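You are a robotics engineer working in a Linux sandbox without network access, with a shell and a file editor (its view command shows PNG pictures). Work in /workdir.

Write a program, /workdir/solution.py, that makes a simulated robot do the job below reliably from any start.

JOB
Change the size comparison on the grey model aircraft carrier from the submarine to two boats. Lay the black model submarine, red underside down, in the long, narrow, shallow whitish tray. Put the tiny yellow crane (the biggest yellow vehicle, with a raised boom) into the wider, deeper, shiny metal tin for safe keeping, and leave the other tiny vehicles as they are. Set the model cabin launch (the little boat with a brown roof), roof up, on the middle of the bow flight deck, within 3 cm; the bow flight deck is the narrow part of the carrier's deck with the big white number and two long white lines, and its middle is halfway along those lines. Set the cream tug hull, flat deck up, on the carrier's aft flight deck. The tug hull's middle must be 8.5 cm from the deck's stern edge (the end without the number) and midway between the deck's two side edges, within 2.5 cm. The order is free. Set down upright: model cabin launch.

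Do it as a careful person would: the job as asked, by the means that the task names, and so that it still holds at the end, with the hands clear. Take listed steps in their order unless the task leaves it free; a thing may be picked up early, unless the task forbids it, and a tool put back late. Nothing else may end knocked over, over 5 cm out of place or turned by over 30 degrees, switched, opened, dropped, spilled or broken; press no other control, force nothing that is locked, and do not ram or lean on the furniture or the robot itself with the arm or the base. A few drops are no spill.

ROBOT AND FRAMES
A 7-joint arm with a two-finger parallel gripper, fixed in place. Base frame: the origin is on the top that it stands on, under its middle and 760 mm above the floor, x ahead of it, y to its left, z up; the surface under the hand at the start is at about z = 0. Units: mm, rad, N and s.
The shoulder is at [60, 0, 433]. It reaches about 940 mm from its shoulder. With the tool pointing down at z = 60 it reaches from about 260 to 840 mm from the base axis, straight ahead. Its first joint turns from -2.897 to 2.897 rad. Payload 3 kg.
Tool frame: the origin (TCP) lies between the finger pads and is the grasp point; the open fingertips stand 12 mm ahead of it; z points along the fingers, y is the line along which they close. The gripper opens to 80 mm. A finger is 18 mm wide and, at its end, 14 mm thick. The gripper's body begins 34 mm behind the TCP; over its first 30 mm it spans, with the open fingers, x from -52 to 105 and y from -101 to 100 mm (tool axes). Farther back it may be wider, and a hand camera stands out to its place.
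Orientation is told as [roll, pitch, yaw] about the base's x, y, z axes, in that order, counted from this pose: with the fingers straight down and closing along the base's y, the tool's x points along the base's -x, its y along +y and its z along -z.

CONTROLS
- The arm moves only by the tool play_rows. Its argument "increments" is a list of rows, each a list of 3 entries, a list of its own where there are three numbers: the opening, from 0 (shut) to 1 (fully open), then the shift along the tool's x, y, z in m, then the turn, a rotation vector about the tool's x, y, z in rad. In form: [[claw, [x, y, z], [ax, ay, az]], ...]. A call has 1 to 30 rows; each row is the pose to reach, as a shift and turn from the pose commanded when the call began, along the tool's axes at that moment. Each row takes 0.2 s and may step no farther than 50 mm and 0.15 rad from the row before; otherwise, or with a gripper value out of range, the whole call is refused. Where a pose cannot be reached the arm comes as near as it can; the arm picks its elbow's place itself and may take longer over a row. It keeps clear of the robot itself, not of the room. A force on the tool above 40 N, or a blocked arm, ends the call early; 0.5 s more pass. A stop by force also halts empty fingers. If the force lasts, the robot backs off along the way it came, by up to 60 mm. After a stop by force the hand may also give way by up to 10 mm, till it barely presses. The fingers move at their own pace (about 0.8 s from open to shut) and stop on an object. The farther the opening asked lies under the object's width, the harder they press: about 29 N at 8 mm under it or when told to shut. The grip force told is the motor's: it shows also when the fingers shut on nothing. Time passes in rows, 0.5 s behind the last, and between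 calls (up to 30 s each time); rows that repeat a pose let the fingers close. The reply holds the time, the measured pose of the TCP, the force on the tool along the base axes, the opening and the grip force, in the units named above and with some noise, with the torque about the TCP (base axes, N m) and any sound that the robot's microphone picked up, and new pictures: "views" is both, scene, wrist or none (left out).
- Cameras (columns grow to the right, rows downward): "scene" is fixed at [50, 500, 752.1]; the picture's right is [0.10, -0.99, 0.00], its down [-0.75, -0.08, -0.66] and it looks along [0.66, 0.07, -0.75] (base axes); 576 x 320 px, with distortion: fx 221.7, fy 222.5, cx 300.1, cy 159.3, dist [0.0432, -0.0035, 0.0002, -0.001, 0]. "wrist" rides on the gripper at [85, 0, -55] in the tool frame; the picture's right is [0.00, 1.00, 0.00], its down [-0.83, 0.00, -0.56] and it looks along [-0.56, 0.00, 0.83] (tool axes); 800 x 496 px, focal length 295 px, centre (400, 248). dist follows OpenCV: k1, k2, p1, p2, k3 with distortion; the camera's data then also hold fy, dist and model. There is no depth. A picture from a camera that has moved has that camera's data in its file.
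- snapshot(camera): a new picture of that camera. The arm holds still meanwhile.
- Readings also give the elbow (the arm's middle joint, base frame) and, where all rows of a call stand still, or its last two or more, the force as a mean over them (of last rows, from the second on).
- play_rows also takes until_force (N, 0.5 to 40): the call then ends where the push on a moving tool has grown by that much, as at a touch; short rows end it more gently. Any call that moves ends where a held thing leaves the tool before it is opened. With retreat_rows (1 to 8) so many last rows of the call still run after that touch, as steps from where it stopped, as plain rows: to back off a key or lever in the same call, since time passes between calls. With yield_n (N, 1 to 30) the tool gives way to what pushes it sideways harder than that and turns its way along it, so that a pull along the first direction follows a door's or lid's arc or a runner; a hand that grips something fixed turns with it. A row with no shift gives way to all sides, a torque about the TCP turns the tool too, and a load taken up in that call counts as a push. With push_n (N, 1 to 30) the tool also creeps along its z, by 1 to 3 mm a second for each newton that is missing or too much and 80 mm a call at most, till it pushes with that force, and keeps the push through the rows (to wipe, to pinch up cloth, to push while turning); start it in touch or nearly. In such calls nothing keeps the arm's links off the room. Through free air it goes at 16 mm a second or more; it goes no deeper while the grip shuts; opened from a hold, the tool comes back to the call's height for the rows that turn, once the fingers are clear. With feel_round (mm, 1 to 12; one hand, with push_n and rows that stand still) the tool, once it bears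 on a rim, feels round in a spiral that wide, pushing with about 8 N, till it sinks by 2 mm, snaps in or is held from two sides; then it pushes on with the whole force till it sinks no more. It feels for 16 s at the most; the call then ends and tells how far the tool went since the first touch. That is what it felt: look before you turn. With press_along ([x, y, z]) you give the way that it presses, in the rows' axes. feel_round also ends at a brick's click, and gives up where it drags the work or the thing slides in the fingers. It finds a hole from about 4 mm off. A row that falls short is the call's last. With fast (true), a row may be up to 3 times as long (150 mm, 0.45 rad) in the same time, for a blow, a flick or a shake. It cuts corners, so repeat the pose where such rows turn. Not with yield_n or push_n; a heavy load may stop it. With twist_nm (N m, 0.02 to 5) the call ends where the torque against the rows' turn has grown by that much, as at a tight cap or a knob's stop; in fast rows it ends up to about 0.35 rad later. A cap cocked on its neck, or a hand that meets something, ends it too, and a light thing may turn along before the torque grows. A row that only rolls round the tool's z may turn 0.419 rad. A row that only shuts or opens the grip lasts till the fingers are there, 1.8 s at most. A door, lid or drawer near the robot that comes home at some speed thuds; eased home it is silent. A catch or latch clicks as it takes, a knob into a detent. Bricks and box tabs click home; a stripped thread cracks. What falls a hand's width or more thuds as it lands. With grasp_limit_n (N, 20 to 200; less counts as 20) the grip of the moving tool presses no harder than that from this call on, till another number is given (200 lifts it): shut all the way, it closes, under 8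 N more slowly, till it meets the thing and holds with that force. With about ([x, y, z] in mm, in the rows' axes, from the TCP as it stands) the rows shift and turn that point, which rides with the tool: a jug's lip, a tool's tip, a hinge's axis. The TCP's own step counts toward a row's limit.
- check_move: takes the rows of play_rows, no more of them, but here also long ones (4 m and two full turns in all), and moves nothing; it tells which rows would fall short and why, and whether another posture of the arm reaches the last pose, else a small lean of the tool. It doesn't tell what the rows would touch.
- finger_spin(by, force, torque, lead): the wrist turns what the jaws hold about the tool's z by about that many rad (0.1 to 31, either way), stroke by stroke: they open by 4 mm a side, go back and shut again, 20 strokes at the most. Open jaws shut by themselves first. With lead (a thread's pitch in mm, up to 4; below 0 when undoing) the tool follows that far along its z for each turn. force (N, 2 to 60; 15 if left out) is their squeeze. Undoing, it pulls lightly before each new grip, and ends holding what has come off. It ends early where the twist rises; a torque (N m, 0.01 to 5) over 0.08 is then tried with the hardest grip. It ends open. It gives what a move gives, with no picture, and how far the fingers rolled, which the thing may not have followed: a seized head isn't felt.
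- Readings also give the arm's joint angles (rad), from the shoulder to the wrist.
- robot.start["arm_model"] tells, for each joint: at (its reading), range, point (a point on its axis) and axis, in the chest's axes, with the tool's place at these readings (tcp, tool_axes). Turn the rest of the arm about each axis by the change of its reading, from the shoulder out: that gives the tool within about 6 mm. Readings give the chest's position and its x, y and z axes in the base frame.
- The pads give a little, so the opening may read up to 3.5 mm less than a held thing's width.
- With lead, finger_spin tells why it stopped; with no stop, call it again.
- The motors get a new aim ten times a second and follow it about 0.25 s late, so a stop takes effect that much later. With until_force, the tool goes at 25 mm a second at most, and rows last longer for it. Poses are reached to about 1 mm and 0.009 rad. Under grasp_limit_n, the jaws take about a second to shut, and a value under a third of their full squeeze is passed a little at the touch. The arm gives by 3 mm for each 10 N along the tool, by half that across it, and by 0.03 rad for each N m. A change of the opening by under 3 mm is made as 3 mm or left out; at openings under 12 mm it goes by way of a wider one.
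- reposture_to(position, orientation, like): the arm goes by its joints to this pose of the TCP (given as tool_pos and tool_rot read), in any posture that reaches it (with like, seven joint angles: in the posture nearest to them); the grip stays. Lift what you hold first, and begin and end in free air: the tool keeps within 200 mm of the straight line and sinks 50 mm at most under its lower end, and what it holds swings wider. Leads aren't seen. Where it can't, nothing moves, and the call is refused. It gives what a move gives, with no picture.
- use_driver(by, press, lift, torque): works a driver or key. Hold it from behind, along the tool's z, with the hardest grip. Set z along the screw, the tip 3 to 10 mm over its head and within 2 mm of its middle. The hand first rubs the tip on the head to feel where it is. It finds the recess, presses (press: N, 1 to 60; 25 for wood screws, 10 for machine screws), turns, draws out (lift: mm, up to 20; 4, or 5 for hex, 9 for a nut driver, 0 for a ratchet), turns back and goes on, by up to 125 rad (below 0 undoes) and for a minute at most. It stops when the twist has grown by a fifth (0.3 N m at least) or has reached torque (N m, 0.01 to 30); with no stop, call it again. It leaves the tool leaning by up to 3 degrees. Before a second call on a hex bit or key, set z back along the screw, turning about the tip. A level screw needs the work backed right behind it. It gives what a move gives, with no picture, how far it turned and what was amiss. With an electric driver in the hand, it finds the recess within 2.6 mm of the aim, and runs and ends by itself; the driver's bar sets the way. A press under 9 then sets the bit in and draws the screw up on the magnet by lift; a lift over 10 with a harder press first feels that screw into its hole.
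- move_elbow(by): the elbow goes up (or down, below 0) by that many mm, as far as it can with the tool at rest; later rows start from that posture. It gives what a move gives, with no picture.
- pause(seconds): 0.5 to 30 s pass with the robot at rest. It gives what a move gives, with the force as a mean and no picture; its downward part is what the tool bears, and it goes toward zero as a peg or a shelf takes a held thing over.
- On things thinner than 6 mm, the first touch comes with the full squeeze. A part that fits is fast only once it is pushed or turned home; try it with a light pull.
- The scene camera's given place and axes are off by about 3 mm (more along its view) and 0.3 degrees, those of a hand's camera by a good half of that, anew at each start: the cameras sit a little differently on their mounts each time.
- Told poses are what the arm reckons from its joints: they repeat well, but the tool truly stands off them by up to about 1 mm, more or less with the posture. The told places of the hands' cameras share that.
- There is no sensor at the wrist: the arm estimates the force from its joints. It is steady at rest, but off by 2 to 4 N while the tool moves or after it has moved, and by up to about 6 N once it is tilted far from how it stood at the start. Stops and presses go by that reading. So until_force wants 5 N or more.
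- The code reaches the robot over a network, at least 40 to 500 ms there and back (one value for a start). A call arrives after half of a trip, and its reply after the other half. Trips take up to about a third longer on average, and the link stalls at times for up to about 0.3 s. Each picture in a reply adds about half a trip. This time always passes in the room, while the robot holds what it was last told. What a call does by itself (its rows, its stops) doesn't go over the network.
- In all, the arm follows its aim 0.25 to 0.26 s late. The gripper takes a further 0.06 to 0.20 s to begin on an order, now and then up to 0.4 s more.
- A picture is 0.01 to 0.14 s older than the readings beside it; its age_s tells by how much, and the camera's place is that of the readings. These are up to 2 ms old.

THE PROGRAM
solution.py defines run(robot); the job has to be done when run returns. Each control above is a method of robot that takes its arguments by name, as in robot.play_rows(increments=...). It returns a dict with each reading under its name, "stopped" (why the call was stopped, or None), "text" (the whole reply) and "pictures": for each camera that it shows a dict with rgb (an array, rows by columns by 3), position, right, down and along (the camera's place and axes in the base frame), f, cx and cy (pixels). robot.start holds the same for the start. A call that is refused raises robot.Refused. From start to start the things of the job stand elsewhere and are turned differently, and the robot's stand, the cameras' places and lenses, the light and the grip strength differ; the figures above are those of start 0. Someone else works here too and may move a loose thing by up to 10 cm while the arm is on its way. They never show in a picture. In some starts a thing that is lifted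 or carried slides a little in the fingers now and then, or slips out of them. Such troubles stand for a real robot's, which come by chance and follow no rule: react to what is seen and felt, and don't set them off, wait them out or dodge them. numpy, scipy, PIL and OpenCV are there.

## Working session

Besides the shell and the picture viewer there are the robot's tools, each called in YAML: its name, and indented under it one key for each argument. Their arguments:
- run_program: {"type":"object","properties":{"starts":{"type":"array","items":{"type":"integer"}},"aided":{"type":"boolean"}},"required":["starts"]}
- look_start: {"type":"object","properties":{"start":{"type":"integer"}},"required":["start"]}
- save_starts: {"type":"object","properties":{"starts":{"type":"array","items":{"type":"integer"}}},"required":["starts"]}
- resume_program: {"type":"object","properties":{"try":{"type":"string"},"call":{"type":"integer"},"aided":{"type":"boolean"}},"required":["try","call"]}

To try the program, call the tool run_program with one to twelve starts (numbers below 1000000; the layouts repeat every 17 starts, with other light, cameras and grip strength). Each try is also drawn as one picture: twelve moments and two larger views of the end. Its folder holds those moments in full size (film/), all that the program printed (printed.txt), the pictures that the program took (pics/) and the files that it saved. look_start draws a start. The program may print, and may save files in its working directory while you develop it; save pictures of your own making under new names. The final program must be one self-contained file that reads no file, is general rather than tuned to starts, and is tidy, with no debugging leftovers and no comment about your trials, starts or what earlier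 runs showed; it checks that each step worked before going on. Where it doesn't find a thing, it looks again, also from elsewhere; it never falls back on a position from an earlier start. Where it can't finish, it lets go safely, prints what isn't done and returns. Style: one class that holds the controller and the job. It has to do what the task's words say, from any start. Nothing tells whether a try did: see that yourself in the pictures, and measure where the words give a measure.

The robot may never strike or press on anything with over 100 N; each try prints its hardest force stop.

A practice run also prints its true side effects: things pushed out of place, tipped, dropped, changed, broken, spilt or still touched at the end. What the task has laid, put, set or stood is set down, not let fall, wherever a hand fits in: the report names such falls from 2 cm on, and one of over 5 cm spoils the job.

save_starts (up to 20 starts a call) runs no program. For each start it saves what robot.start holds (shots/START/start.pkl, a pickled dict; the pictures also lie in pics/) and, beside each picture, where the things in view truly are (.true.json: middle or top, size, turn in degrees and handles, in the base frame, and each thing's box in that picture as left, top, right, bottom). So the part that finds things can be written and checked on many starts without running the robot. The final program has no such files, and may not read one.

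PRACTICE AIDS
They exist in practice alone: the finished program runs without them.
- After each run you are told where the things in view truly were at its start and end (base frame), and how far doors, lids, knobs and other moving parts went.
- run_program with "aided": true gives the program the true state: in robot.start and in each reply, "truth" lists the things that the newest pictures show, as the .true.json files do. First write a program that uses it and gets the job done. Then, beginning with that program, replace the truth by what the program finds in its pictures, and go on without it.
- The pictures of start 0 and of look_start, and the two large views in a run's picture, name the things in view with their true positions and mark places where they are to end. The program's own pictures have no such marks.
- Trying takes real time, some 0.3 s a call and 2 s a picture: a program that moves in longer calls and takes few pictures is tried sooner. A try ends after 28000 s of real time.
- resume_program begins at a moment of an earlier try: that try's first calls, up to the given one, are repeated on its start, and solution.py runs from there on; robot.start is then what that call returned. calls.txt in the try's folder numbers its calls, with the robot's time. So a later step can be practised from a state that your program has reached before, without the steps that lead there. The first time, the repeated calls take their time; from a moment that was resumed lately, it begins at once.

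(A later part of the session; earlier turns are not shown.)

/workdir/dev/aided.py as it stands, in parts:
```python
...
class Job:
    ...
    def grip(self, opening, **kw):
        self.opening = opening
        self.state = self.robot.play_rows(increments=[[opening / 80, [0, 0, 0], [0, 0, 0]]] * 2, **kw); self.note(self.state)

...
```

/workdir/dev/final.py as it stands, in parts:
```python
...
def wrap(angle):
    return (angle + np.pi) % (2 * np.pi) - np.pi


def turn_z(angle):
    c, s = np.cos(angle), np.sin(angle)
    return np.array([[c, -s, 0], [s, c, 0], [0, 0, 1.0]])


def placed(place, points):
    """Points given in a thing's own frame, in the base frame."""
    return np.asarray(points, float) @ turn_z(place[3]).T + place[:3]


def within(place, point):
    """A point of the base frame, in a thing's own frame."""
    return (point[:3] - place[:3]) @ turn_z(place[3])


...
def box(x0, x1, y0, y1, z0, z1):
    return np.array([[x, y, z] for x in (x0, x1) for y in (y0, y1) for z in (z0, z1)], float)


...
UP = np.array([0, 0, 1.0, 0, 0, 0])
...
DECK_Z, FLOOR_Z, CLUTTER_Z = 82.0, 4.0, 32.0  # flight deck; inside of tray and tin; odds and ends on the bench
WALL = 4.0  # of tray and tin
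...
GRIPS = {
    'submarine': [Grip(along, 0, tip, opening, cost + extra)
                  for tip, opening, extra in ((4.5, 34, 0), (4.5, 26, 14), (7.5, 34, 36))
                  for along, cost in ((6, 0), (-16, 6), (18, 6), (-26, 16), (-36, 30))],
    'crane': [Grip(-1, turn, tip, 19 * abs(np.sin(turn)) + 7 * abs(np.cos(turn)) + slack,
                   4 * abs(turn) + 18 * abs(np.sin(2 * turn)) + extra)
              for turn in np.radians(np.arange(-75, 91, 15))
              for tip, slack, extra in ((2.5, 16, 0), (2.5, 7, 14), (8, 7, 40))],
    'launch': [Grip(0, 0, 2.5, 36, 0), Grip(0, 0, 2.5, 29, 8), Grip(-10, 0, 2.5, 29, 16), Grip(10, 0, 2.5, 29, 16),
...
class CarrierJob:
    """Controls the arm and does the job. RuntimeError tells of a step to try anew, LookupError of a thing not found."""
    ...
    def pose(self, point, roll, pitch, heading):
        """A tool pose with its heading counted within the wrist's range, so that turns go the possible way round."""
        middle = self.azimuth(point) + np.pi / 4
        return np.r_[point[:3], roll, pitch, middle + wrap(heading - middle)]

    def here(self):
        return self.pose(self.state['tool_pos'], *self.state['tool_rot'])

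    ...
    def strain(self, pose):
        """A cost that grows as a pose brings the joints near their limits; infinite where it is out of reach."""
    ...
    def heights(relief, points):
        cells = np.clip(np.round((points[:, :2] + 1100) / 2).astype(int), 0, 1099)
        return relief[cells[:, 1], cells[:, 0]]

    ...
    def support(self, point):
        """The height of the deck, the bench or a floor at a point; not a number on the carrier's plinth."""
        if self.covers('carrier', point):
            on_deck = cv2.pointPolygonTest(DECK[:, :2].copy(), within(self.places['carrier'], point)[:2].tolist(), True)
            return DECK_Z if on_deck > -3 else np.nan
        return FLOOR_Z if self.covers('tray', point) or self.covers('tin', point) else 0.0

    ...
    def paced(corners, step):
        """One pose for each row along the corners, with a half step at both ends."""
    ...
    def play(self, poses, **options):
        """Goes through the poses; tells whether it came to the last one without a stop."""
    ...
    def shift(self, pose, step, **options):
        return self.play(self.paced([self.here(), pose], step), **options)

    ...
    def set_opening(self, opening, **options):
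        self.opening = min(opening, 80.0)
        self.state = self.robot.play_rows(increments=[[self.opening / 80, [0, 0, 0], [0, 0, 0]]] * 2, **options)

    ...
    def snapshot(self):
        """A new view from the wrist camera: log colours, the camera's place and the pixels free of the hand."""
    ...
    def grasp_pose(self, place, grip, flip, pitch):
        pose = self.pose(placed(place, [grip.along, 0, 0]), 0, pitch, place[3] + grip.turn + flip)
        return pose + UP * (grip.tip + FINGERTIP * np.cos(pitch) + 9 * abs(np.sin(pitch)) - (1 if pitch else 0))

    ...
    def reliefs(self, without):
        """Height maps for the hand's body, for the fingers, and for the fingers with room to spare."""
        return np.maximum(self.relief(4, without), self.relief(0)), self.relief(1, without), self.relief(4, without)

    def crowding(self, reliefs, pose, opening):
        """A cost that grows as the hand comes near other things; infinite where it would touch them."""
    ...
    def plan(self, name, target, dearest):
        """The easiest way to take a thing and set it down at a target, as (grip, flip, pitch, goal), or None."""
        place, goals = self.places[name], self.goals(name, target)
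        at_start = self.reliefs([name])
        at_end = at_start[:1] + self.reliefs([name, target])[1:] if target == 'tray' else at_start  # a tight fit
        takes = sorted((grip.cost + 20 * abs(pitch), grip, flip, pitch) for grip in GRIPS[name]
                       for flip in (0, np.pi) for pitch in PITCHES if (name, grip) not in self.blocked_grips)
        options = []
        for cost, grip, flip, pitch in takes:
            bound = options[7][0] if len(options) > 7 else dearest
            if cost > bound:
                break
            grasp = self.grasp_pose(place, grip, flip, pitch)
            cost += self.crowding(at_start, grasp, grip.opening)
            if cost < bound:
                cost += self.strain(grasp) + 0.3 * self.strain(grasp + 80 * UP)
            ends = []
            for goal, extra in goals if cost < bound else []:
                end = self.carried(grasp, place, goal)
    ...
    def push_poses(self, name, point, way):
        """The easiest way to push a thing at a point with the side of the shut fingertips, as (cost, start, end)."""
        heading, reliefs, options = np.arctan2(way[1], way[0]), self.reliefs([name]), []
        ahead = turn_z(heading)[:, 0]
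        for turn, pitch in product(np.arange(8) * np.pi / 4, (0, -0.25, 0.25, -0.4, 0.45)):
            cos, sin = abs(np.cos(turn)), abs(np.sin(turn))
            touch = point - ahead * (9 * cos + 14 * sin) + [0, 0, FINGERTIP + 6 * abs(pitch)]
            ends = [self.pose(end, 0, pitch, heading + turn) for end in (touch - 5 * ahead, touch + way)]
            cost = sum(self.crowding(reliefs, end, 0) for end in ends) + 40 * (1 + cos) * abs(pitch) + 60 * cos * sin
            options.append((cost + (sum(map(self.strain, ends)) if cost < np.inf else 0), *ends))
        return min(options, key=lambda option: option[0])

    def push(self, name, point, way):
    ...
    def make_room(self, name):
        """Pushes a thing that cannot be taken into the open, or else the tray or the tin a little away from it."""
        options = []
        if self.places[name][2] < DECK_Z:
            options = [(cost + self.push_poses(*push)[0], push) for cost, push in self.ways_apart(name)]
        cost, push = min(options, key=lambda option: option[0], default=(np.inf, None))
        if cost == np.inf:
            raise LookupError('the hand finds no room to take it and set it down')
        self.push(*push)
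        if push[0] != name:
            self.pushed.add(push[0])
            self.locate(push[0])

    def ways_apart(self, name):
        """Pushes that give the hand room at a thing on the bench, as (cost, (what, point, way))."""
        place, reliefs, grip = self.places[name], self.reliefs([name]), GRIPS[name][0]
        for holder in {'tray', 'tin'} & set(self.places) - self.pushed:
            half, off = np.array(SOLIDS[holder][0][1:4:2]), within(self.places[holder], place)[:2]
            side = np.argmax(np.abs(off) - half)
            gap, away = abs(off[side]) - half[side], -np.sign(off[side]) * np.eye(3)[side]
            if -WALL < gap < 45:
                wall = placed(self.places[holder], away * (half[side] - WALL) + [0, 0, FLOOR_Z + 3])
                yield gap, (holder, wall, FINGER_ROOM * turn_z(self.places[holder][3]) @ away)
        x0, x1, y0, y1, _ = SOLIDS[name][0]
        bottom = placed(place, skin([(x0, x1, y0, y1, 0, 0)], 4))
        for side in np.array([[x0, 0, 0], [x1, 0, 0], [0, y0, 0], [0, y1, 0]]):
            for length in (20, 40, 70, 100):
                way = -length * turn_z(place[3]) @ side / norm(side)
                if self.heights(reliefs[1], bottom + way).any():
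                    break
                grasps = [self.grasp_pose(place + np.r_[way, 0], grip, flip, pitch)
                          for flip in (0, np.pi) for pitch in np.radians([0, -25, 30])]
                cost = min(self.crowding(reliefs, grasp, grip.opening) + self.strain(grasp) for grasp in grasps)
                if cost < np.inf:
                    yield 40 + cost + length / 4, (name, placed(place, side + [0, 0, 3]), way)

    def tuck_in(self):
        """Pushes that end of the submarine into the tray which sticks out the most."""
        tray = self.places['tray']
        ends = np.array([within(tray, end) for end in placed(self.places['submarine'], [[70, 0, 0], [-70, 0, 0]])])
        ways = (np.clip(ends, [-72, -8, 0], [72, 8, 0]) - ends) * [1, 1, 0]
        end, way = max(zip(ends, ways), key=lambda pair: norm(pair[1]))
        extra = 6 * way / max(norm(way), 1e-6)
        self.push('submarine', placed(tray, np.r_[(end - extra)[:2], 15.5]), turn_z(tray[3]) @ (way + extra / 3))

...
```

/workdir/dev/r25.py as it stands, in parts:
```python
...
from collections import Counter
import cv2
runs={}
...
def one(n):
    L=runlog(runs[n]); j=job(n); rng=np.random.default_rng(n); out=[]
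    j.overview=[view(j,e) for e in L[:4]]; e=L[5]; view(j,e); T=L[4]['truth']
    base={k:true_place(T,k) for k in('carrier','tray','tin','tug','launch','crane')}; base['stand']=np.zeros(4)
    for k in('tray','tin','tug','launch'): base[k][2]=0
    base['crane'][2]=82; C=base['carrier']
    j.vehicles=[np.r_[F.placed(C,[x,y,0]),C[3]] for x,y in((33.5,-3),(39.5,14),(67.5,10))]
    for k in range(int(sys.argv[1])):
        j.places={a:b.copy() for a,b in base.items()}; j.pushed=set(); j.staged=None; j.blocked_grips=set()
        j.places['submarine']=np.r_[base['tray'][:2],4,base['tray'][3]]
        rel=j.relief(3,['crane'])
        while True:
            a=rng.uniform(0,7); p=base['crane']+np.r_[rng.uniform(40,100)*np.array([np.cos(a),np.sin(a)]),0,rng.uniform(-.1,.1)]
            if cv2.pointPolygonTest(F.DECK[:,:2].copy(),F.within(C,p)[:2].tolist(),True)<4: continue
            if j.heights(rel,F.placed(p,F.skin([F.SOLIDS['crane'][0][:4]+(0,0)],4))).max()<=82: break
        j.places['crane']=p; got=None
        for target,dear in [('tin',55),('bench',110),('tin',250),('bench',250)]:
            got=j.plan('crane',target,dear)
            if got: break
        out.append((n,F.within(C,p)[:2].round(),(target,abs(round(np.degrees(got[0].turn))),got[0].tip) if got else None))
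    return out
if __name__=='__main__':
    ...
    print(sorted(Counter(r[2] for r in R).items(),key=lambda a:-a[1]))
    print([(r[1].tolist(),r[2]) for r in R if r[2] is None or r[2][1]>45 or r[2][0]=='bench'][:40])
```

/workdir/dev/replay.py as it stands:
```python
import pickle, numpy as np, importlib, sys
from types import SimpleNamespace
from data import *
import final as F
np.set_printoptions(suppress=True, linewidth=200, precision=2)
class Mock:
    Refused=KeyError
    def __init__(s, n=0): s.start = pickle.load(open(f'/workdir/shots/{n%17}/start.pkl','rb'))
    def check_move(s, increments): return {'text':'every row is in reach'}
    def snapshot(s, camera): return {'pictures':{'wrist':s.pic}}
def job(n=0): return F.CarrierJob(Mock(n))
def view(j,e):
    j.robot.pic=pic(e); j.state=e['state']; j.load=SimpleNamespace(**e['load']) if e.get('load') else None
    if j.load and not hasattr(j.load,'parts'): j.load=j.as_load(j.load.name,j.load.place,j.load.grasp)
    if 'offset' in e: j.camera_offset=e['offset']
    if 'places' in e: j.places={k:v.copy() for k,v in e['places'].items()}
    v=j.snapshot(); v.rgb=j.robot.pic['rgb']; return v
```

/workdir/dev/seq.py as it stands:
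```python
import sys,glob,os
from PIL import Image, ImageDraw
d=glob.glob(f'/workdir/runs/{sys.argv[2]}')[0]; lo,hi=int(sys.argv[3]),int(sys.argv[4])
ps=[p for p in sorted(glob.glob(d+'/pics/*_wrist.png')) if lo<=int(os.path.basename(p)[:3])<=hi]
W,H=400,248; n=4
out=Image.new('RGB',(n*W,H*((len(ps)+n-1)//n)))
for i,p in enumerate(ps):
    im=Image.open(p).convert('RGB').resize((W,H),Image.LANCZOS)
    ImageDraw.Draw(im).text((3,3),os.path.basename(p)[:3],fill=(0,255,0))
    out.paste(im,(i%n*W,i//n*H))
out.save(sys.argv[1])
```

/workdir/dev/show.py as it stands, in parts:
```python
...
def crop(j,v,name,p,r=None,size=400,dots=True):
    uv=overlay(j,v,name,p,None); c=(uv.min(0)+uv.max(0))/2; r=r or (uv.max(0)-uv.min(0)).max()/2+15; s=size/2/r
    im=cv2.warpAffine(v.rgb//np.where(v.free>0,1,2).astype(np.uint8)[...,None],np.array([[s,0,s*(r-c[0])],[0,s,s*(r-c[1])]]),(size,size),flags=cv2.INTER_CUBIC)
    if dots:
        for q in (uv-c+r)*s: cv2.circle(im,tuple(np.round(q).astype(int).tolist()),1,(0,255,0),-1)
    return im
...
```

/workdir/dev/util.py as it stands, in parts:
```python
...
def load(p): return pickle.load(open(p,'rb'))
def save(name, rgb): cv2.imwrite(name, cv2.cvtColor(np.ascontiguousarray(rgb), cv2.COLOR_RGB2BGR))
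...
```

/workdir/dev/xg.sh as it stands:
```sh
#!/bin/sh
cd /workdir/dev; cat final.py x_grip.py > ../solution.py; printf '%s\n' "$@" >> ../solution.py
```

View /tmp/a.png

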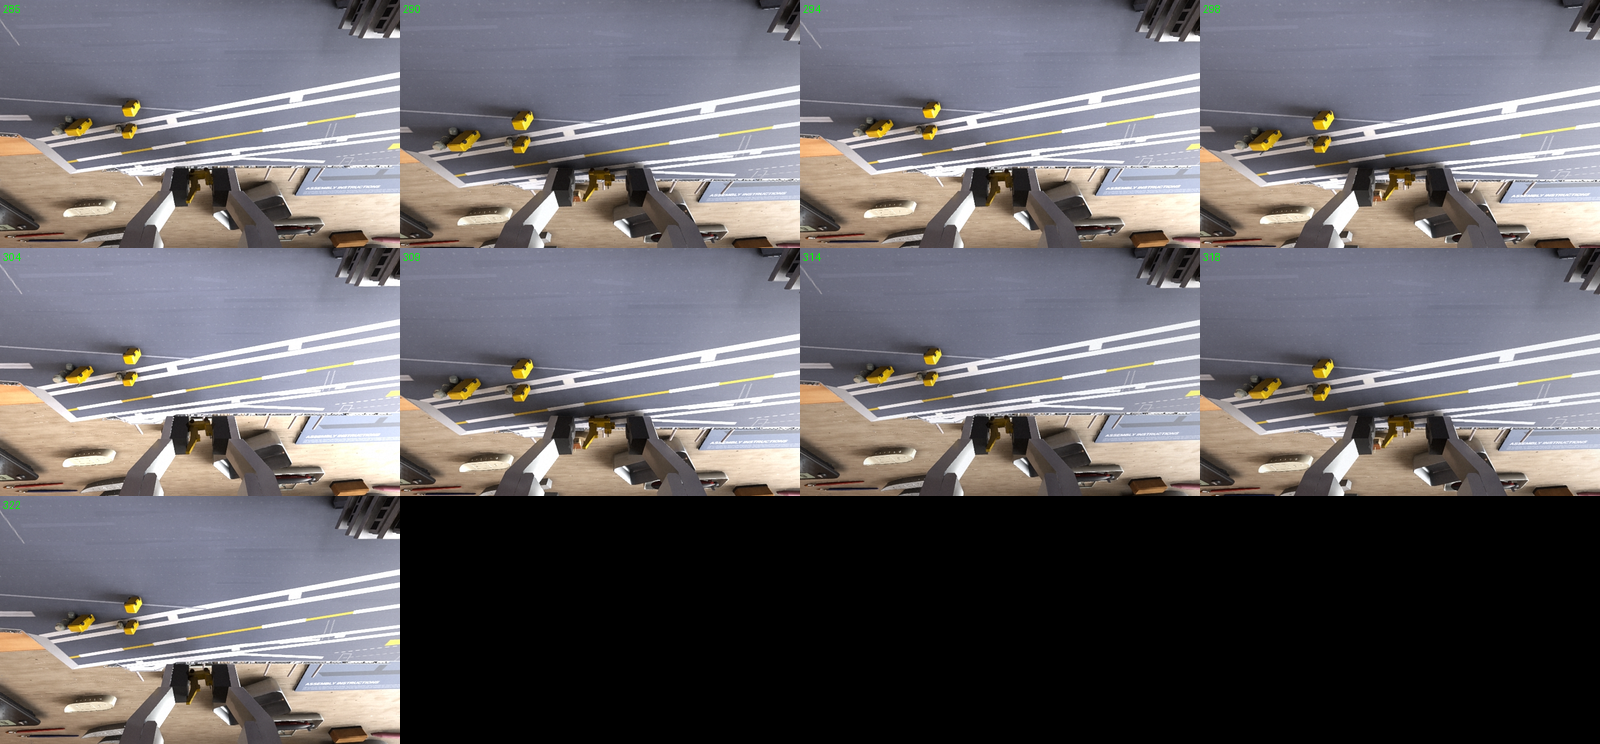

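```bash
cd /workdir/dev; python seq.py /tmp/a.png 033_start213 556 590; python - <<'E'
import glob,json,os,numpy as np
for p in sorted(glob.glob('/workdir/runs/033_start213/pics/*_wrist.json')):
    n=int(os.path.basename(p)[:3])
    if 556<=n<=600:
        j=json.load(open(p)); j=j.get('camera',j); print(n,np.round(j['position']),round(np.degrees(np.arctan2(j['right'][1],j['right'][0]))))
E
sed -n 515,545p ../runs/033_start213/calls.txt | tr '\n' ';'
```

```text
558 [681. 449. 164.] -94
562 [682. 448. 150.] -94
568 [681. 449. 165.] -95
572 [682. 449. 151.] -94
576 [681. 449. 164.] -94
580 [682. 449. 151.] -95
586 [682. 448. 164.] -94
590 [681. 449. 157.] -94
596 [682. 448. 164.] -95
600 [681. 450. 152.] -94
515 611.1 s snapshot;516 613.2 s play_rows;517 614.7 s play_rows;518 615.9 s play_rows;519 617.1 s play_rows;520 617.2 s snapshot;521 618.6 s play_rows;522 619.8 s play_rows;523 621.0 s play_rows;524 621.0 s snapshot;525 623.3 s play_rows;526 624.7 s play_rows;527 626.0 s play_rows;528 626.1 s snapshot;529 627.6 s play_rows;530 628.8 s play_rows;531 629.9 s play_rows;532 630.0 s snapshot;533 632.0 s play_rows;534 633.2 s play_rows;535 634.2 s play_rows;536 635.2 s play_rows;537 636.4 s play_rows;538 636.4 s snapshot;539 638.0 s play_rows;540 639.2 s play_rows;541 640.3 s play_rows;542 640.4 s snapshot;543 643.6 s play_rows;544 645.2 s play_rows;545 646.4 s play_rows;
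```

View /tmp/a.png

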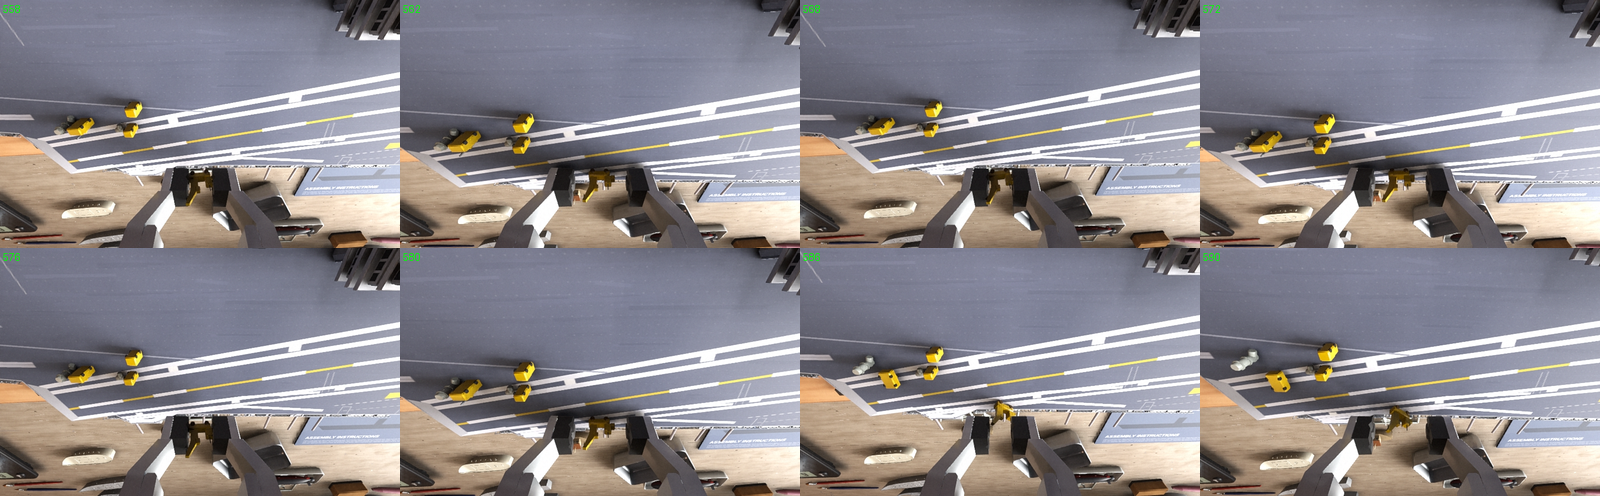

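```bash
cd /workdir/dev; cat > /workdir/solution.py <<'E'
def run(robot):
    def show(r):
        print('w',r['gripper_width'],'G',r['grip_force'],r['tool_pos'],r['tool_rot'],'F',r['ft_force'],r['stopped'],r.get('sound'))
        r=robot.snapshot(camera='wrist')
        print('   ',[(t['name'][-5:],t['centre'],t['yaw'],t.get('tilt')) for t in r.get('truth') or [] if ('crane' in t['name'] or 'carrier' in t['name'] or 'fire' in t['name']) and 'centre' in t])
    show(robot.start)
    for w in (20,17,14):
        show(robot.play_rows(increments=[[w/80,[0,0,0],[0,0,0]]]*2, grasp_limit_n=24))
E
```

```text
(no output)
```

resume_program:
  try: "033_start213"
  call: 533
  aided: true

```text
start 213: the program ran to its end; ended at 636 s after 7 calls; force stops 0; side effects: deck crane is still touched; picture: runs/034_start213/film.png
truly, at the start (base frame, mm): model submarine middle [619.0, 265.0, 99.0], turned -87.0 degrees; weighing tray top [265.0, 287.0, 1.0], turned -90.0 degrees; tiny crash crane middle [623.0, 438.0, 92.0], turned -90.0 degrees; offcut tin middle [376.0, 374.0, 14.0], turned -63.0 degrees; model cabin launch middle [456.0, 505.0, 16.0], turned -90.0 degrees; bow flight deck top [652.0, 630.0, 82.0], turned -90.0 degrees; tug hull middle [384.0, 697.0, 10.0], turned -85.0 degrees; aft flight deck top [638.0, 265.0, 82.0], turned -90.0 degrees; weighing tray middle [265.0, 287.0, 7.0], turned -90.0 degrees; tiny folded-wing radar plane middle [505.0, 453.0, 12.0], turned -90.0 degrees; spare runner middle [190.0, 270.0, 2.0], turned -90.0 degrees; sprue corner middle [497.0, 312.0, 2.0], turned -90.0 degrees; tiny narrow delta jet middle [497.0, 486.0, 9.0], turned -90.0 degrees; tiny wide-winged bomber middle [548.0, 470.0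, 28.0], turned -90.0 degrees; aircraft sprue middle [524.0, 506.0, 18.0], turned -90.0 degrees; tiny short-winged fighter middle [498.0, 524.0, 8.0], turned -90.0 degrees
truly, at the end (base frame, mm): model submarine middle [260.0, 287.0, 21.0], turned -90.0 degrees; weighing tray top [264.0, 287.0, 1.0], turned -90.0 degrees; tiny crash crane middle [597.0, 457.0, 93.0], turned -119.0 degrees; offcut tin middle [376.0, 374.0, 14.0], turned -63.0 degrees; model cabin launch middle [456.0, 505.0, 16.0], turned -90.0 degrees; tug hull middle [384.0, 697.0, 10.0], turned -85.0 degrees; aft flight deck top [629.0, 267.0, 82.0], turned -94.0 degrees; tiny tow tractor middle [629.0, 496.0, 87.0], turned -94.0 degrees; tiny tow tractor middle [643.0, 490.0, 87.0], turned -93.0 degrees; sprue stub middle [629.0, 504.0, 84.0], turned -94.0 degrees; model aircraft carrier middle [638.0, 456.0, 96.0], turned -94.0 degrees; tiny fire truck middle [634.0, 524.0, 89.0], turned -93.0 degrees; ship nameplate middle [566.0, 457.0, 26.0], turned -90.0 degrees; sprue stub middle [636.0, 533.0, 88.0], turned -94.0 degrees; wooden display base middle [651.0, 469.0, 15.0], turned -90.0 degrees; aircraft sprue middle [524.0, 506.0, 18.0], turned -90.0 degrees
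w 35.0 G 0.1 [596.3, 455.5, 97.2] [-0.005, -0.002, 3.138] F [0.6, -3.0, -1.3] None None
    [('crane', [597.0, 457.0, 92.0], -120.0, 0), ('rrier', [639.0, 456.0, 96.0], -93.0, 0), ('truck', [634.0, 524.0, 89.0], -93.0, 0)]
w 20.1 G 0.0 [596.0, 455.7, 96.9] [-0.005, -0.002, 3.138] F [0.7, -3.0, -1.4] None None
    [('crane', [597.0, 457.0, 92.0], -120.0, 0), ('rrier', [639.0, 456.0, 96.0], -93.0, 0), ('truck', [634.0, 524.0, 89.0], -93.0, 0)]
w 16.0 G 6.2 [596.1, 455.9, 98.3] [-0.005, -0.002, 3.138] F [0.3, -3.4, 1.3] None None
    [('crane', [597.0, 456.0, 93.0], -119.0, 5), ('rrier', [639.0, 456.0, 96.0], -93.0, 0), ('truck', [634.0, 524.0, 89.0], -93.0, 0)]
w 15.1 G 18.8 [596.0, 456.0, 98.5] [-0.004, -0.002, 3.138] F [0.3, -3.3, 1.6] None None
    [('crane', [597.0, 456.0, 93.0], -119.0, 7), ('rrier', [638.0, 456.0, 96.0], -94.0, 1), ('truck', [634.0, 524.0, 89.0], -93.0, 1)]
```

```bash
cd /workdir/dev; cat > /workdir/solution.py <<'E'
def run(robot):
    r=robot.start
    print('w',r['gripper_width'],'G',r['grip_force'],r['tool_pos'],r['tool_rot'],'F',r['ft_force'],r['stopped'],r.get('sound'))
    print(r['text'][:300])
    r=robot.snapshot(camera='wrist')
    print('   ',[(t['name'][-5:],t['centre'],t['yaw'],t.get('tilt')) for t in r.get('truth') or [] if ('crane' in t['name'] or 'carrier' in t['name'] or 'fire' in t['name']) and 'centre' in t])
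E
```

```text
(no output)
```

resume_program:
  try: "033_start213"
  call: 536
  aided: true

```text
start 213: the program ran to its end; ended at 635 s after 1 calls; force stops 1, the hardest at 40 N; side effects: deck fire truck tipped; deck crane is still touched; picture: runs/035_start213/film.png
truly, at the start (base frame, mm): model submarine middle [619.0, 265.0, 99.0], turned -87.0 degrees; weighing tray top [265.0, 287.0, 1.0], turned -90.0 degrees; tiny crash crane middle [623.0, 438.0, 92.0], turned -90.0 degrees; offcut tin middle [376.0, 374.0, 14.0], turned -63.0 degrees; model cabin launch middle [456.0, 505.0, 16.0], turned -90.0 degrees; bow flight deck top [652.0, 630.0, 82.0], turned -90.0 degrees; tug hull middle [384.0, 697.0, 10.0], turned -85.0 degrees; aft flight deck top [638.0, 265.0, 82.0], turned -90.0 degrees; weighing tray middle [265.0, 287.0, 7.0], turned -90.0 degrees; tiny folded-wing radar plane middle [505.0, 453.0, 12.0], turned -90.0 degrees; spare runner middle [190.0, 270.0, 2.0], turned -90.0 degrees; sprue corner middle [497.0, 312.0, 2.0], turned -90.0 degrees; tiny narrow delta jet middle [497.0, 486.0, 9.0], turned -90.0 degrees; tiny wide-winged bomber middle [548.0, 470.0, 28.0], turned -90.0 degrees; aircraft sprue middle [524.0, 506.0, 18.0], turned -90.0 degrees; tiny short-winged fighter middle [498.0, 524.0, 8.0], turned -90.0 degrees
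truly, at the end (base frame, mm): model submarine middle [260.0, 287.0, 21.0], turned -90.0 degrees; weighing tray top [264.0, 287.0, 1.0], turned -90.0 degrees; tiny crash crane middle [591.0, 453.0, 87.0], turned -174.0 degrees; offcut tin middle [376.0, 374.0, 14.0], turned -63.0 degrees; model cabin launch middle [456.0, 505.0, 16.0], turned -90.0 degrees; tug hull middle [384.0, 697.0, 10.0], turned -85.0 degrees; aft flight deck top [625.0, 266.0, 85.0], turned -94.0 degrees; tiny tow tractor middle [626.0, 496.0, 86.0], turned -95.0 degrees; tiny tow tractor middle [638.0, 489.0, 88.0], turned -93.0 degrees; sprue stub middle [624.0, 504.0, 82.0], turned -94.0 degrees; model aircraft carrier middle [634.0, 455.0, 97.0], turned -94.0 degrees; tiny fire truck middle [622.0, 524.0, 84.0], turned -94.0 degrees; ship nameplate middle [566.0, 457.0, 26.0], turned -90.0 degrees; sprue stub middle [634.0, 533.0, 88.0], turned -94.0 degrees; wooden display base middle [651.0, 469.0, 15.0], turned -90.0 degrees; aircraft sprue middle [524.0, 506.0, 18.0], turned -90.0 degrees
w 10.4 G 0.1 [596.3, 456.6, 98.8] [-0.005, -0.002, 3.138] F [1.7, -1.4, -1.6] stopped in row 1: the force on the tool passed its limit at 40 N (the readings are from after the stop); the commanded pose is now the measured one None
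clock: 635.2
tool_pos: [596.3, 456.6, 98.8]
tool_rot: [-0.005, -0.002, 3.138]
ft_force: [1.7, -1.4, -1.6]
mean force: [-0.01, -3.22, 1.13]
moment: [0.17, 0.14, 0.08]
gripper_width: 10.4
grip_force: 0.1
joint angles: [0.504, 0.981, 0.241, 1.478, -0.297, 0.717, -2.274]
elbow: [318.8, 165.1, 541.9]
joi
    [('crane', [591.0, 453.0, 87.0], -174.0, 8), ('rrier', [634.0, 455.0, 97.0], -94.0, 8), ('truck', [622.0, 524.0, 84.0], -94.0, 98)]
```

```bash
cd /workdir/dev; cat > x_grip.py <<'E'

def run(robot):
    np.set_printoptions(suppress=True, linewidth=200)
    j = CarrierJob.__new__(CarrierJob); j.robot = robot; j.state = robot.start; j.centre = np.array([60.0, 0]); j.load = None; j.opening = 35
    rng = np.random.default_rng(_SEED); home = j.here(); out = []
    def crane():
        r = robot.snapshot(camera='wrist')
        t = [t for t in r['truth'] if 'crane' in t['name'] and 'centre' in t]
        return t[0] if t else None
    def head_of(t): return np.pi / 2 + wrap(2 * (np.radians(t['yaw'] + 207) - np.pi / 2)) / 2
    q = np.r_[638, 236, home[2:5], 0.0]
    j.set_opening(13.5, grasp_limit_n=24); j.play(j.paced([home, home + 130 * UP, np.r_[q[:5], home[5]] + 130 * UP, np.r_[q[:5], np.pi] + 20 * UP], 25))
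    j.shift(np.r_[q[:5], np.pi], 4, until_force=7); j.set_opening(35); t = crane()
    for k in range(_N):
        deg = _TURNS[k % len(_TURNS)]
        turn = np.radians(rng.choice([-1, 1]) * deg + rng.uniform(-5, 5))
        p = np.r_[np.array(t['centre'][:2]) + rng.uniform(-2, 2, 2), 82 + _TIP + rng.uniform(-.7, .7) + 12, 0, 0, head_of(t) + turn]
        j.opening = 35; j.play(j.paced([j.here(), j.here() + 25 * UP, p + 25 * UP, p], 10))
        z0 = j.here()[2]; _CLOSE(j); w, f, dz, st = j.state['gripper_width'], j.state['grip_force'], j.here()[2] - z0, j.state['stopped']
        j.shift(p + 12 * UP, 10); a = crane()
        q = np.r_[638, 236, p[2:5], p[5] + (np.pi / 2 - head_of(a)) * (a['tilt'] < 30)]; q[5] = np.clip(q[5], -0.2, 3.4)
        j.play(j.paced([j.here(), q + 12 * UP], 10)); j.shift(q, 5, until_force=7)
        j.set_opening(j.state['gripper_width'] + 12); j.set_opening(35); t = crane()
        out.append('%02d: w%.1f dz%.1f z%d t%s%s%s' % (abs(np.degrees(turn)), w, dz, a['centre'][2], a['tilt'], ' STOP' if st else '', '' if t['tilt'] == 0 else ' -> z%d %s' % (t['centre'][2], t['tilt'])))
        if t['tilt'] > 3 or abs(t['centre'][2] - 92) > 1: break
    print('; '.join(sorted(out)))
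def _steps(*ws, lim=24):
    def f(j):
        for w in ws: j.set_opening(w, grasp_limit_n=lim)
    return f
E
./xg.sh '_SEED,_N,_TURNS,_TIP=1,48,[15,30,45,0,30,60],2.5' '_CLOSE=_steps(0)'
```

```text
(no output)
```

resume_program:
  try: "028_start213"
  call: 65
  aided: true

```text
start 213: the program crashed; ended at 334 s after 162 calls; force stops 0; side effects: none; picture: runs/036_start213/film.png
truly, at the start (base frame, mm): model submarine middle [619.0, 265.0, 99.0], turned -87.0 degrees; weighing tray top [265.0, 287.0, 1.0], turned -90.0 degrees; tiny crash crane middle [623.0, 438.0, 92.0], turned -90.0 degrees; offcut tin middle [376.0, 374.0, 14.0], turned -63.0 degrees; model cabin launch middle [456.0, 505.0, 16.0], turned -90.0 degrees; bow flight deck top [652.0, 630.0, 82.0], turned -90.0 degrees; tug hull middle [384.0, 697.0, 10.0], turned -85.0 degrees; aft flight deck top [638.0, 265.0, 82.0], turned -90.0 degrees; weighing tray middle [265.0, 287.0, 7.0], turned -90.0 degrees; tiny folded-wing radar plane middle [505.0, 453.0, 12.0], turned -90.0 degrees; spare runner middle [190.0, 270.0, 2.0], turned -90.0 degrees; sprue corner middle [497.0, 312.0, 2.0], turned -90.0 degrees; tiny narrow delta jet middle [497.0, 486.0, 9.0], turned -90.0 degrees; tiny wide-winged bomber middle [548.0, 470.0, 28.0], turned -90.0 degrees; aircraft sprue middle [524.0, 506.0, 18.0], turned -90.0 degrees; tiny short-winged fighter middle [498.0, 524.0, 8.0], turned -90.0 degrees
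truly, at the end (base frame, mm): model submarine middle [260.0, 287.0, 21.0], turned -90.0 degrees; weighing tray top [264.0, 287.0, 1.0], turned -90.0 degrees; offcut tin middle [376.0, 374.0, 14.0], turned -63.0 degrees; model cabin launch middle [456.0, 505.0, 16.0], turned -90.0 degrees; tug hull middle [384.0, 697.0, 10.0], turned -85.0 degrees; aft flight deck top [639.0, 265.0, 82.0], turned -90.0 degrees; long light runner with a long branch middle [497.0, 236.0, 5.0], turned -90.0 degrees; stubby thick light offcut middle [490.0, 212.0, 5.0], turned -90.0 degrees; model aircraft carrier middle [635.0, 455.0, 96.0], turned -90.0 degrees; booklet cover middle [464.0, 180.0, 3.0], turned to -0.0 degrees (shut 0.0, open 180.0); instruction booklet middle [464.0, 180.0, 1.0], turned -91.0 degrees; ship nameplate middle [566.0, 457.0, 26.0], turned -90.0 degrees; tiny tow tractor middle [638.0, 488.0, 87.0], turned -90.0 degrees; wooden display base middle [651.0, 469.0, 15.0], turned -90.0 degrees; tiny tow tractor middle [621.0, 494.0, 87.0], turned -90.0 degrees; tiny fire truck middle [625.0, 522.0, 89.0], turned -90.0 degrees
truly, parts that move: booklet cover turns from 0 (shut) to 180 (open) degrees: -0 at the start, -0 to -0 on the way, -0 at the end
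Traceback (most recent call last):
  File "solution.py", line 1254, in run
    q = np.r_[638, 236, p[2:5], p[5] + (np.pi / 2 - head_of(a)) * (a['tilt'] < 30)]; q[5] = np.clip(q[5], -0.2, 3.4)
                                                    ~~~~~~~^^^
  File "solution.py", line 1243, in head_of
    def head_of(t): return np.pi / 2 + wrap(2 * (np.radians(t['yaw'] + 207) - np.pi / 2)) / 2
                                                            ~^^^^^^^
TypeError: 'NoneType' object is not subscriptable
```

```bash
cd /workdir/dev; cat > last.py <<'E'
from PIL import Image, ImageDraw
import glob,os,sys
ps=sorted(glob.glob(glob.glob(f'/workdir/runs/{sys.argv[1]}*')[0]+'/pics/*_wrist.png'))
ps=ps[int(sys.argv[2]):] if len(sys.argv)<4 else ps[int(sys.argv[2])::int(sys.argv[3])]
n=6; W,H=260,220
out=Image.new('RGB',(n*W,H*((len(ps)+n-1)//n)))
for i,p in enumerate(ps):
    im=Image.open(p).convert('RGB').crop((335,305,465,415)).resize((W,H),Image.BICUBIC)
    ImageDraw.Draw(im).text((3,3),os.path.basename(p)[:3],fill=(0,255,0)); out.paste(im,(i%n*W,i//n*H))
out.save('/tmp/a.png')
E
python last.py 036 -33
```

```text
(no output)
```

View /tmp/a.png

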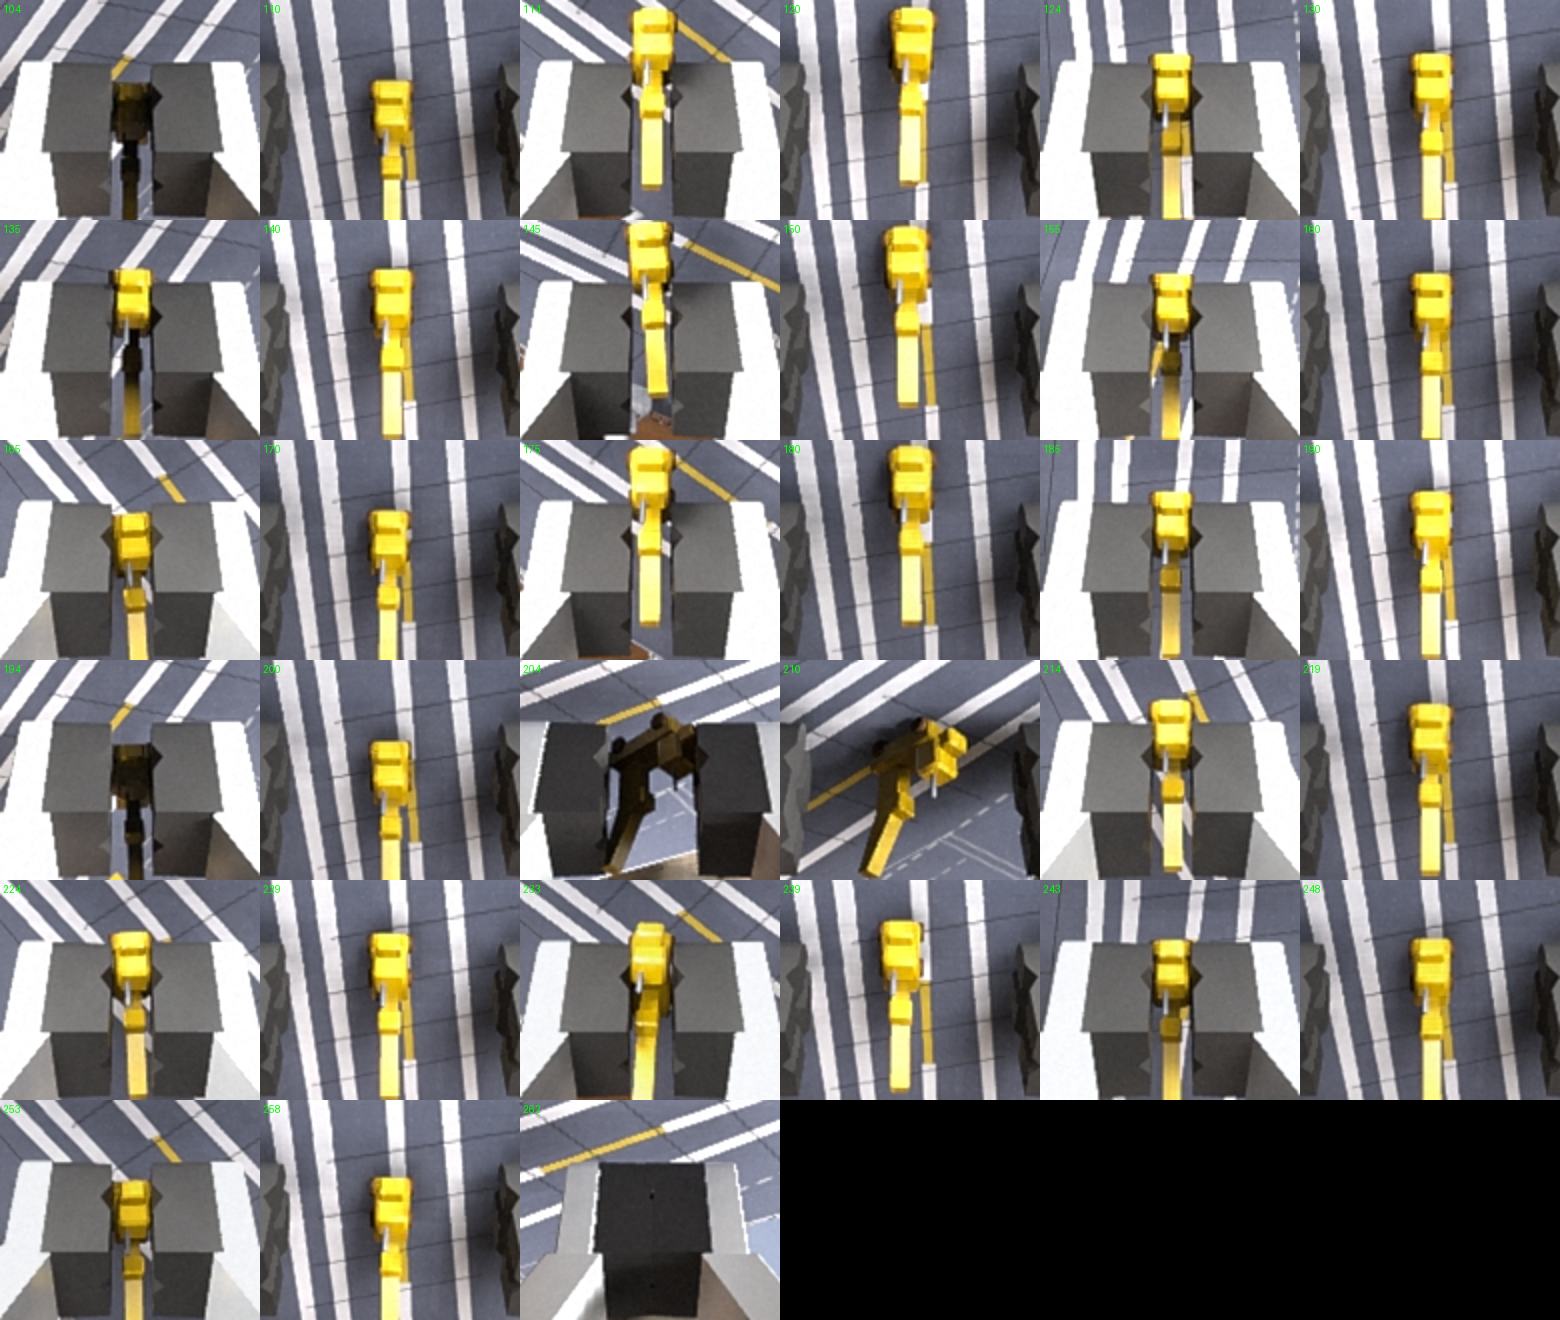

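```bash
cd /workdir/dev; python - <<'E'
s=open('final.py').read()
def rep(a,b):
    global s
    assert s.count(a)==1,(s.count(a),a); s=s.replace(a,b)
rep("""              for turn in np.radians(np.arange(-75, 91, 15))
""","""              for turn in np.radians([0, -15, 15, -30, 30])  # squeezed end to end, it would jam or shoot out
""")
rep("""            ends = [self.pose(end, 0, pitch, heading + turn) for end in (touch - 5 * ahead, touch + way)]
            cost = sum(self.crowding(reliefs, end, 0) for end in ends) + 40 * (1 + cos) * abs(pitch) + 60 * cos * sin
            options.append((cost + (sum(map(self.strain, ends)) if cost < np.inf else 0), *ends))
""","""            ends = [self.pose(end, 0, pitch, heading + turn) for end in (touch - 5 * ahead, touch + way)]
            cost = 2 * max(self.crowding(reliefs, pose, 0) for pose in np.linspace(*ends, 5))
            cost += 40 * (1 + cos) * abs(pitch) + 60 * cos * sin
            options.append((cost + (sum(map(self.strain, ends)) if cost < np.inf else 0), *ends))
""")
rep("""        options = []
        if self.places[name][2] < DECK_Z:
            options = [(cost + self.push_poses(*push)[0], push) for cost, push in self.ways_apart(name)]
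""","""        options = [(cost + self.push_poses(*push)[0], push) for cost, push in self.ways_apart(name)]
""")
rep("""Pushes that give the hand room at a thing on the bench, as""","""Pushes that give the hand room at a thing, as""")
rep("""            if -WALL < gap < 45:
""","""            if -WALL < gap < 45 and not on_deck:
""")
rep("""        place, reliefs, grip = self.places[name], self.reliefs([name]), GRIPS[name][0]
""","""        place, reliefs, grip = self.places[name], self.reliefs([name]), GRIPS[name][0]
        on_deck = place[2] == DECK_Z
""")
rep("""            for length in (20, 40, 70, 100):
                way = -length * turn_z(place[3]) @ side / norm(side)
                if self.heights(reliefs[1], bottom + way).any():
                    break
""","""            for length in range(20, 101, 10):
                way = -length * turn_z(place[3]) @ side / norm(side)
                over_edge = on_deck and self.support(place[:3] + way * (1 + (norm(side) + 15) / length)) != DECK_Z
                if over_edge or self.heights(reliefs[1], bottom + way).max() > on_deck * DECK_Z:
                    break
""")
open('final.py','w').write(s)
E
python - <<'E'
s=open('/workdir/dev/r25.py').read()
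a=s.index("        j.places['crane']=p; got=None"); b=s.index("    return out")
s=s[:a]+"""        j.places['crane']=p.copy(); log=[]; t0=time.process_time()
        for it in range(3):
            got=None
            for target,dear in [('tin',55),('bench',110),('tin',250),('bench',250)]:
                got=j.plan('crane',target,dear)
                if got: break
            if got: log.append('%s %d %g'%(target,abs(round(np.degrees(got[0].turn))),got[0].tip)); break
            opts=[(c+j.push_poses(*pu)[0],pu) for c,pu in j.ways_apart('crane')]
            c,pu=min(opts,key=lambda o:o[0],default=(np.inf,None))
            if c==np.inf: log.append('STUCK'); break
            j.places[pu[0]][:3]+=pu[2]; log.append('push')
        out.append((n,F.within(C,p)[:2].round(),tuple(log),time.process_time()-t0))
"""+s[b:]
s=s.replace("import cv2","import cv2,time")
s=s[:s.index("    print([(r[1]")]+"    print([(r[0],r[1].tolist()) for r in R if 'STUCK' in r[2]]); print('cpu',np.percentile([r[3] for r in R],[50,90,100]))\n"
open('/workdir/dev/r25.py','w').write(s)
E
OMP_NUM_THREADS=1 timeout 570 python r25.py 14
```

```text
[(('tin 0 2.5',), 69), (('tin 15 2.5',), 61), (('tin 30 2.5',), 47), (('STUCK',), 26), (('bench 30 2.5',), 12), (('bench 0 8',), 6), (('bench 30 8',), 4), (('bench 15 2.5',), 3), (('tin 15 8',), 3), (('bench 15 8',), 2), (('tin 30 8',), 2), (('bench 0 2.5',), 1), (('push', 'tin 15 2.5'), 1), (('tin 0 8',), 1)]
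[(0, [-83.0, -11.0]), (1, [-52.0, -24.0]), (1, [-101.0, -16.0]), (2, [-38.0, -28.0]), (3, [-19.0, -62.0]), (3, [-32.0, -34.0]), (5, [-69.0, -19.0]), (6, [-21.0, -54.0]), (6, [-32.0, -63.0]), (7, [-29.0, -66.0]), (7, [-23.0, -65.0]), (8, [44.0, 29.0]), (8, [-79.0, -10.0]), (9, [-12.0, -77.0]), (9, [-51.0, -25.0]), (9, [-64.0, -22.0]), (9, [-99.0, -23.0]), (10, [45.0, -23.0]), (10, [-83.0, -20.0]), (12, [-86.0, -16.0]), (13, [59.0, -15.0]), (13, [-97.0, -13.0]), (13, [40.0, 33.0]), (14, [-19.0, -60.0]), (14, [-58.0, -14.0]), (15, [62.0, 32.0])]
cpu [0.18 1.07 3.49]
```

```bash
cd /workdir/dev; python - <<'E'
s=open('final.py').read()
def rep(a,b):
    global s
    assert s.count(a)==1,(s.count(a),a); s=s.replace(a,b)
rep("""        for turn, pitch in product(np.arange(8) * np.pi / 4, (0, -0.25, 0.25, -0.4, 0.45)):
""","""        for turn, pitch in product(np.radians(range(0, 360, 15)), (0, -0.25, 0.25, -0.4, 0.45)):
""")
a=s.index("        for side in np.array([[x0, 0, 0], [x1, 0, 0]"); b=s.index("    def tuck_in")
s=s[:a]+'''        for heading in np.radians(range(0, 360, 30 if name == 'crane' else 90)):
            ahead = turn_z(heading)[:, 0]
            behind, before = np.sort(box(x0, x1, y0, y1, 0, 0) @ ahead)[[0, -1]]
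            for length in range(20, 111, 10):
                way, rim = (turn_z(place[3]) @ ahead * far for far in (length, length + before + 12))
                over_edge = on_deck and self.support(place[:3] + rim) != DECK_Z
                if over_edge or self.heights(reliefs[1], bottom + way).max() > on_deck * DECK_Z:
                    break
                grasps = [self.grasp_pose(place + np.r_[way, 0], grip, flip, pitch)
                          for flip in (0, np.pi) for pitch in np.radians([0, -25, 30])]
                cost = min(self.crowding(reliefs, grasp, grip.opening) + self.strain(grasp) for grasp in grasps)
                if cost < np.inf:
                    yield 40 + cost + length / 4, (name, placed(place, behind * ahead + [0, 0, 3]), way)

'''+s[b:]
s=s.replace("way, rim = (","way, beyond = (").replace("self.support(place[:3] + rim)","self.support(place[:3] + beyond)")
open('final.py','w').write(s)
E
OMP_NUM_THREADS=1 timeout 570 python r25.py 14
```

```text
[(('tin 0 2.5',), 69), (('tin 15 2.5',), 61), (('tin 30 2.5',), 47), (('STUCK',), 22), (('bench 30 2.5',), 12), (('bench 0 8',), 6), (('push', 'tin 0 2.5'), 5), (('bench 30 8',), 4), (('bench 15 2.5',), 3), (('tin 15 8',), 3), (('bench 15 8',), 2), (('tin 30 8',), 2), (('bench 0 2.5',), 1), (('tin 0 8',), 1)]
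[(0, [-83.0, -11.0]), (1, [-52.0, -24.0]), (1, [-101.0, -16.0]), (2, [-38.0, -28.0]), (3, [-19.0, -62.0]), (3, [-32.0, -34.0]), (5, [-69.0, -19.0]), (6, [-21.0, -54.0]), (6, [-32.0, -63.0]), (7, [-29.0, -66.0]), (7, [-23.0, -65.0]), (8, [-79.0, -10.0]), (9, [-12.0, -77.0]), (9, [-51.0, -25.0]), (9, [-64.0, -22.0]), (9, [-99.0, -23.0]), (10, [-83.0, -20.0]), (12, [-86.0, -16.0]), (13, [59.0, -15.0]), (13, [-97.0, -13.0]), (14, [-19.0, -60.0]), (14, [-58.0, -14.0])]
cpu [0.19 3.04 5.03]
```

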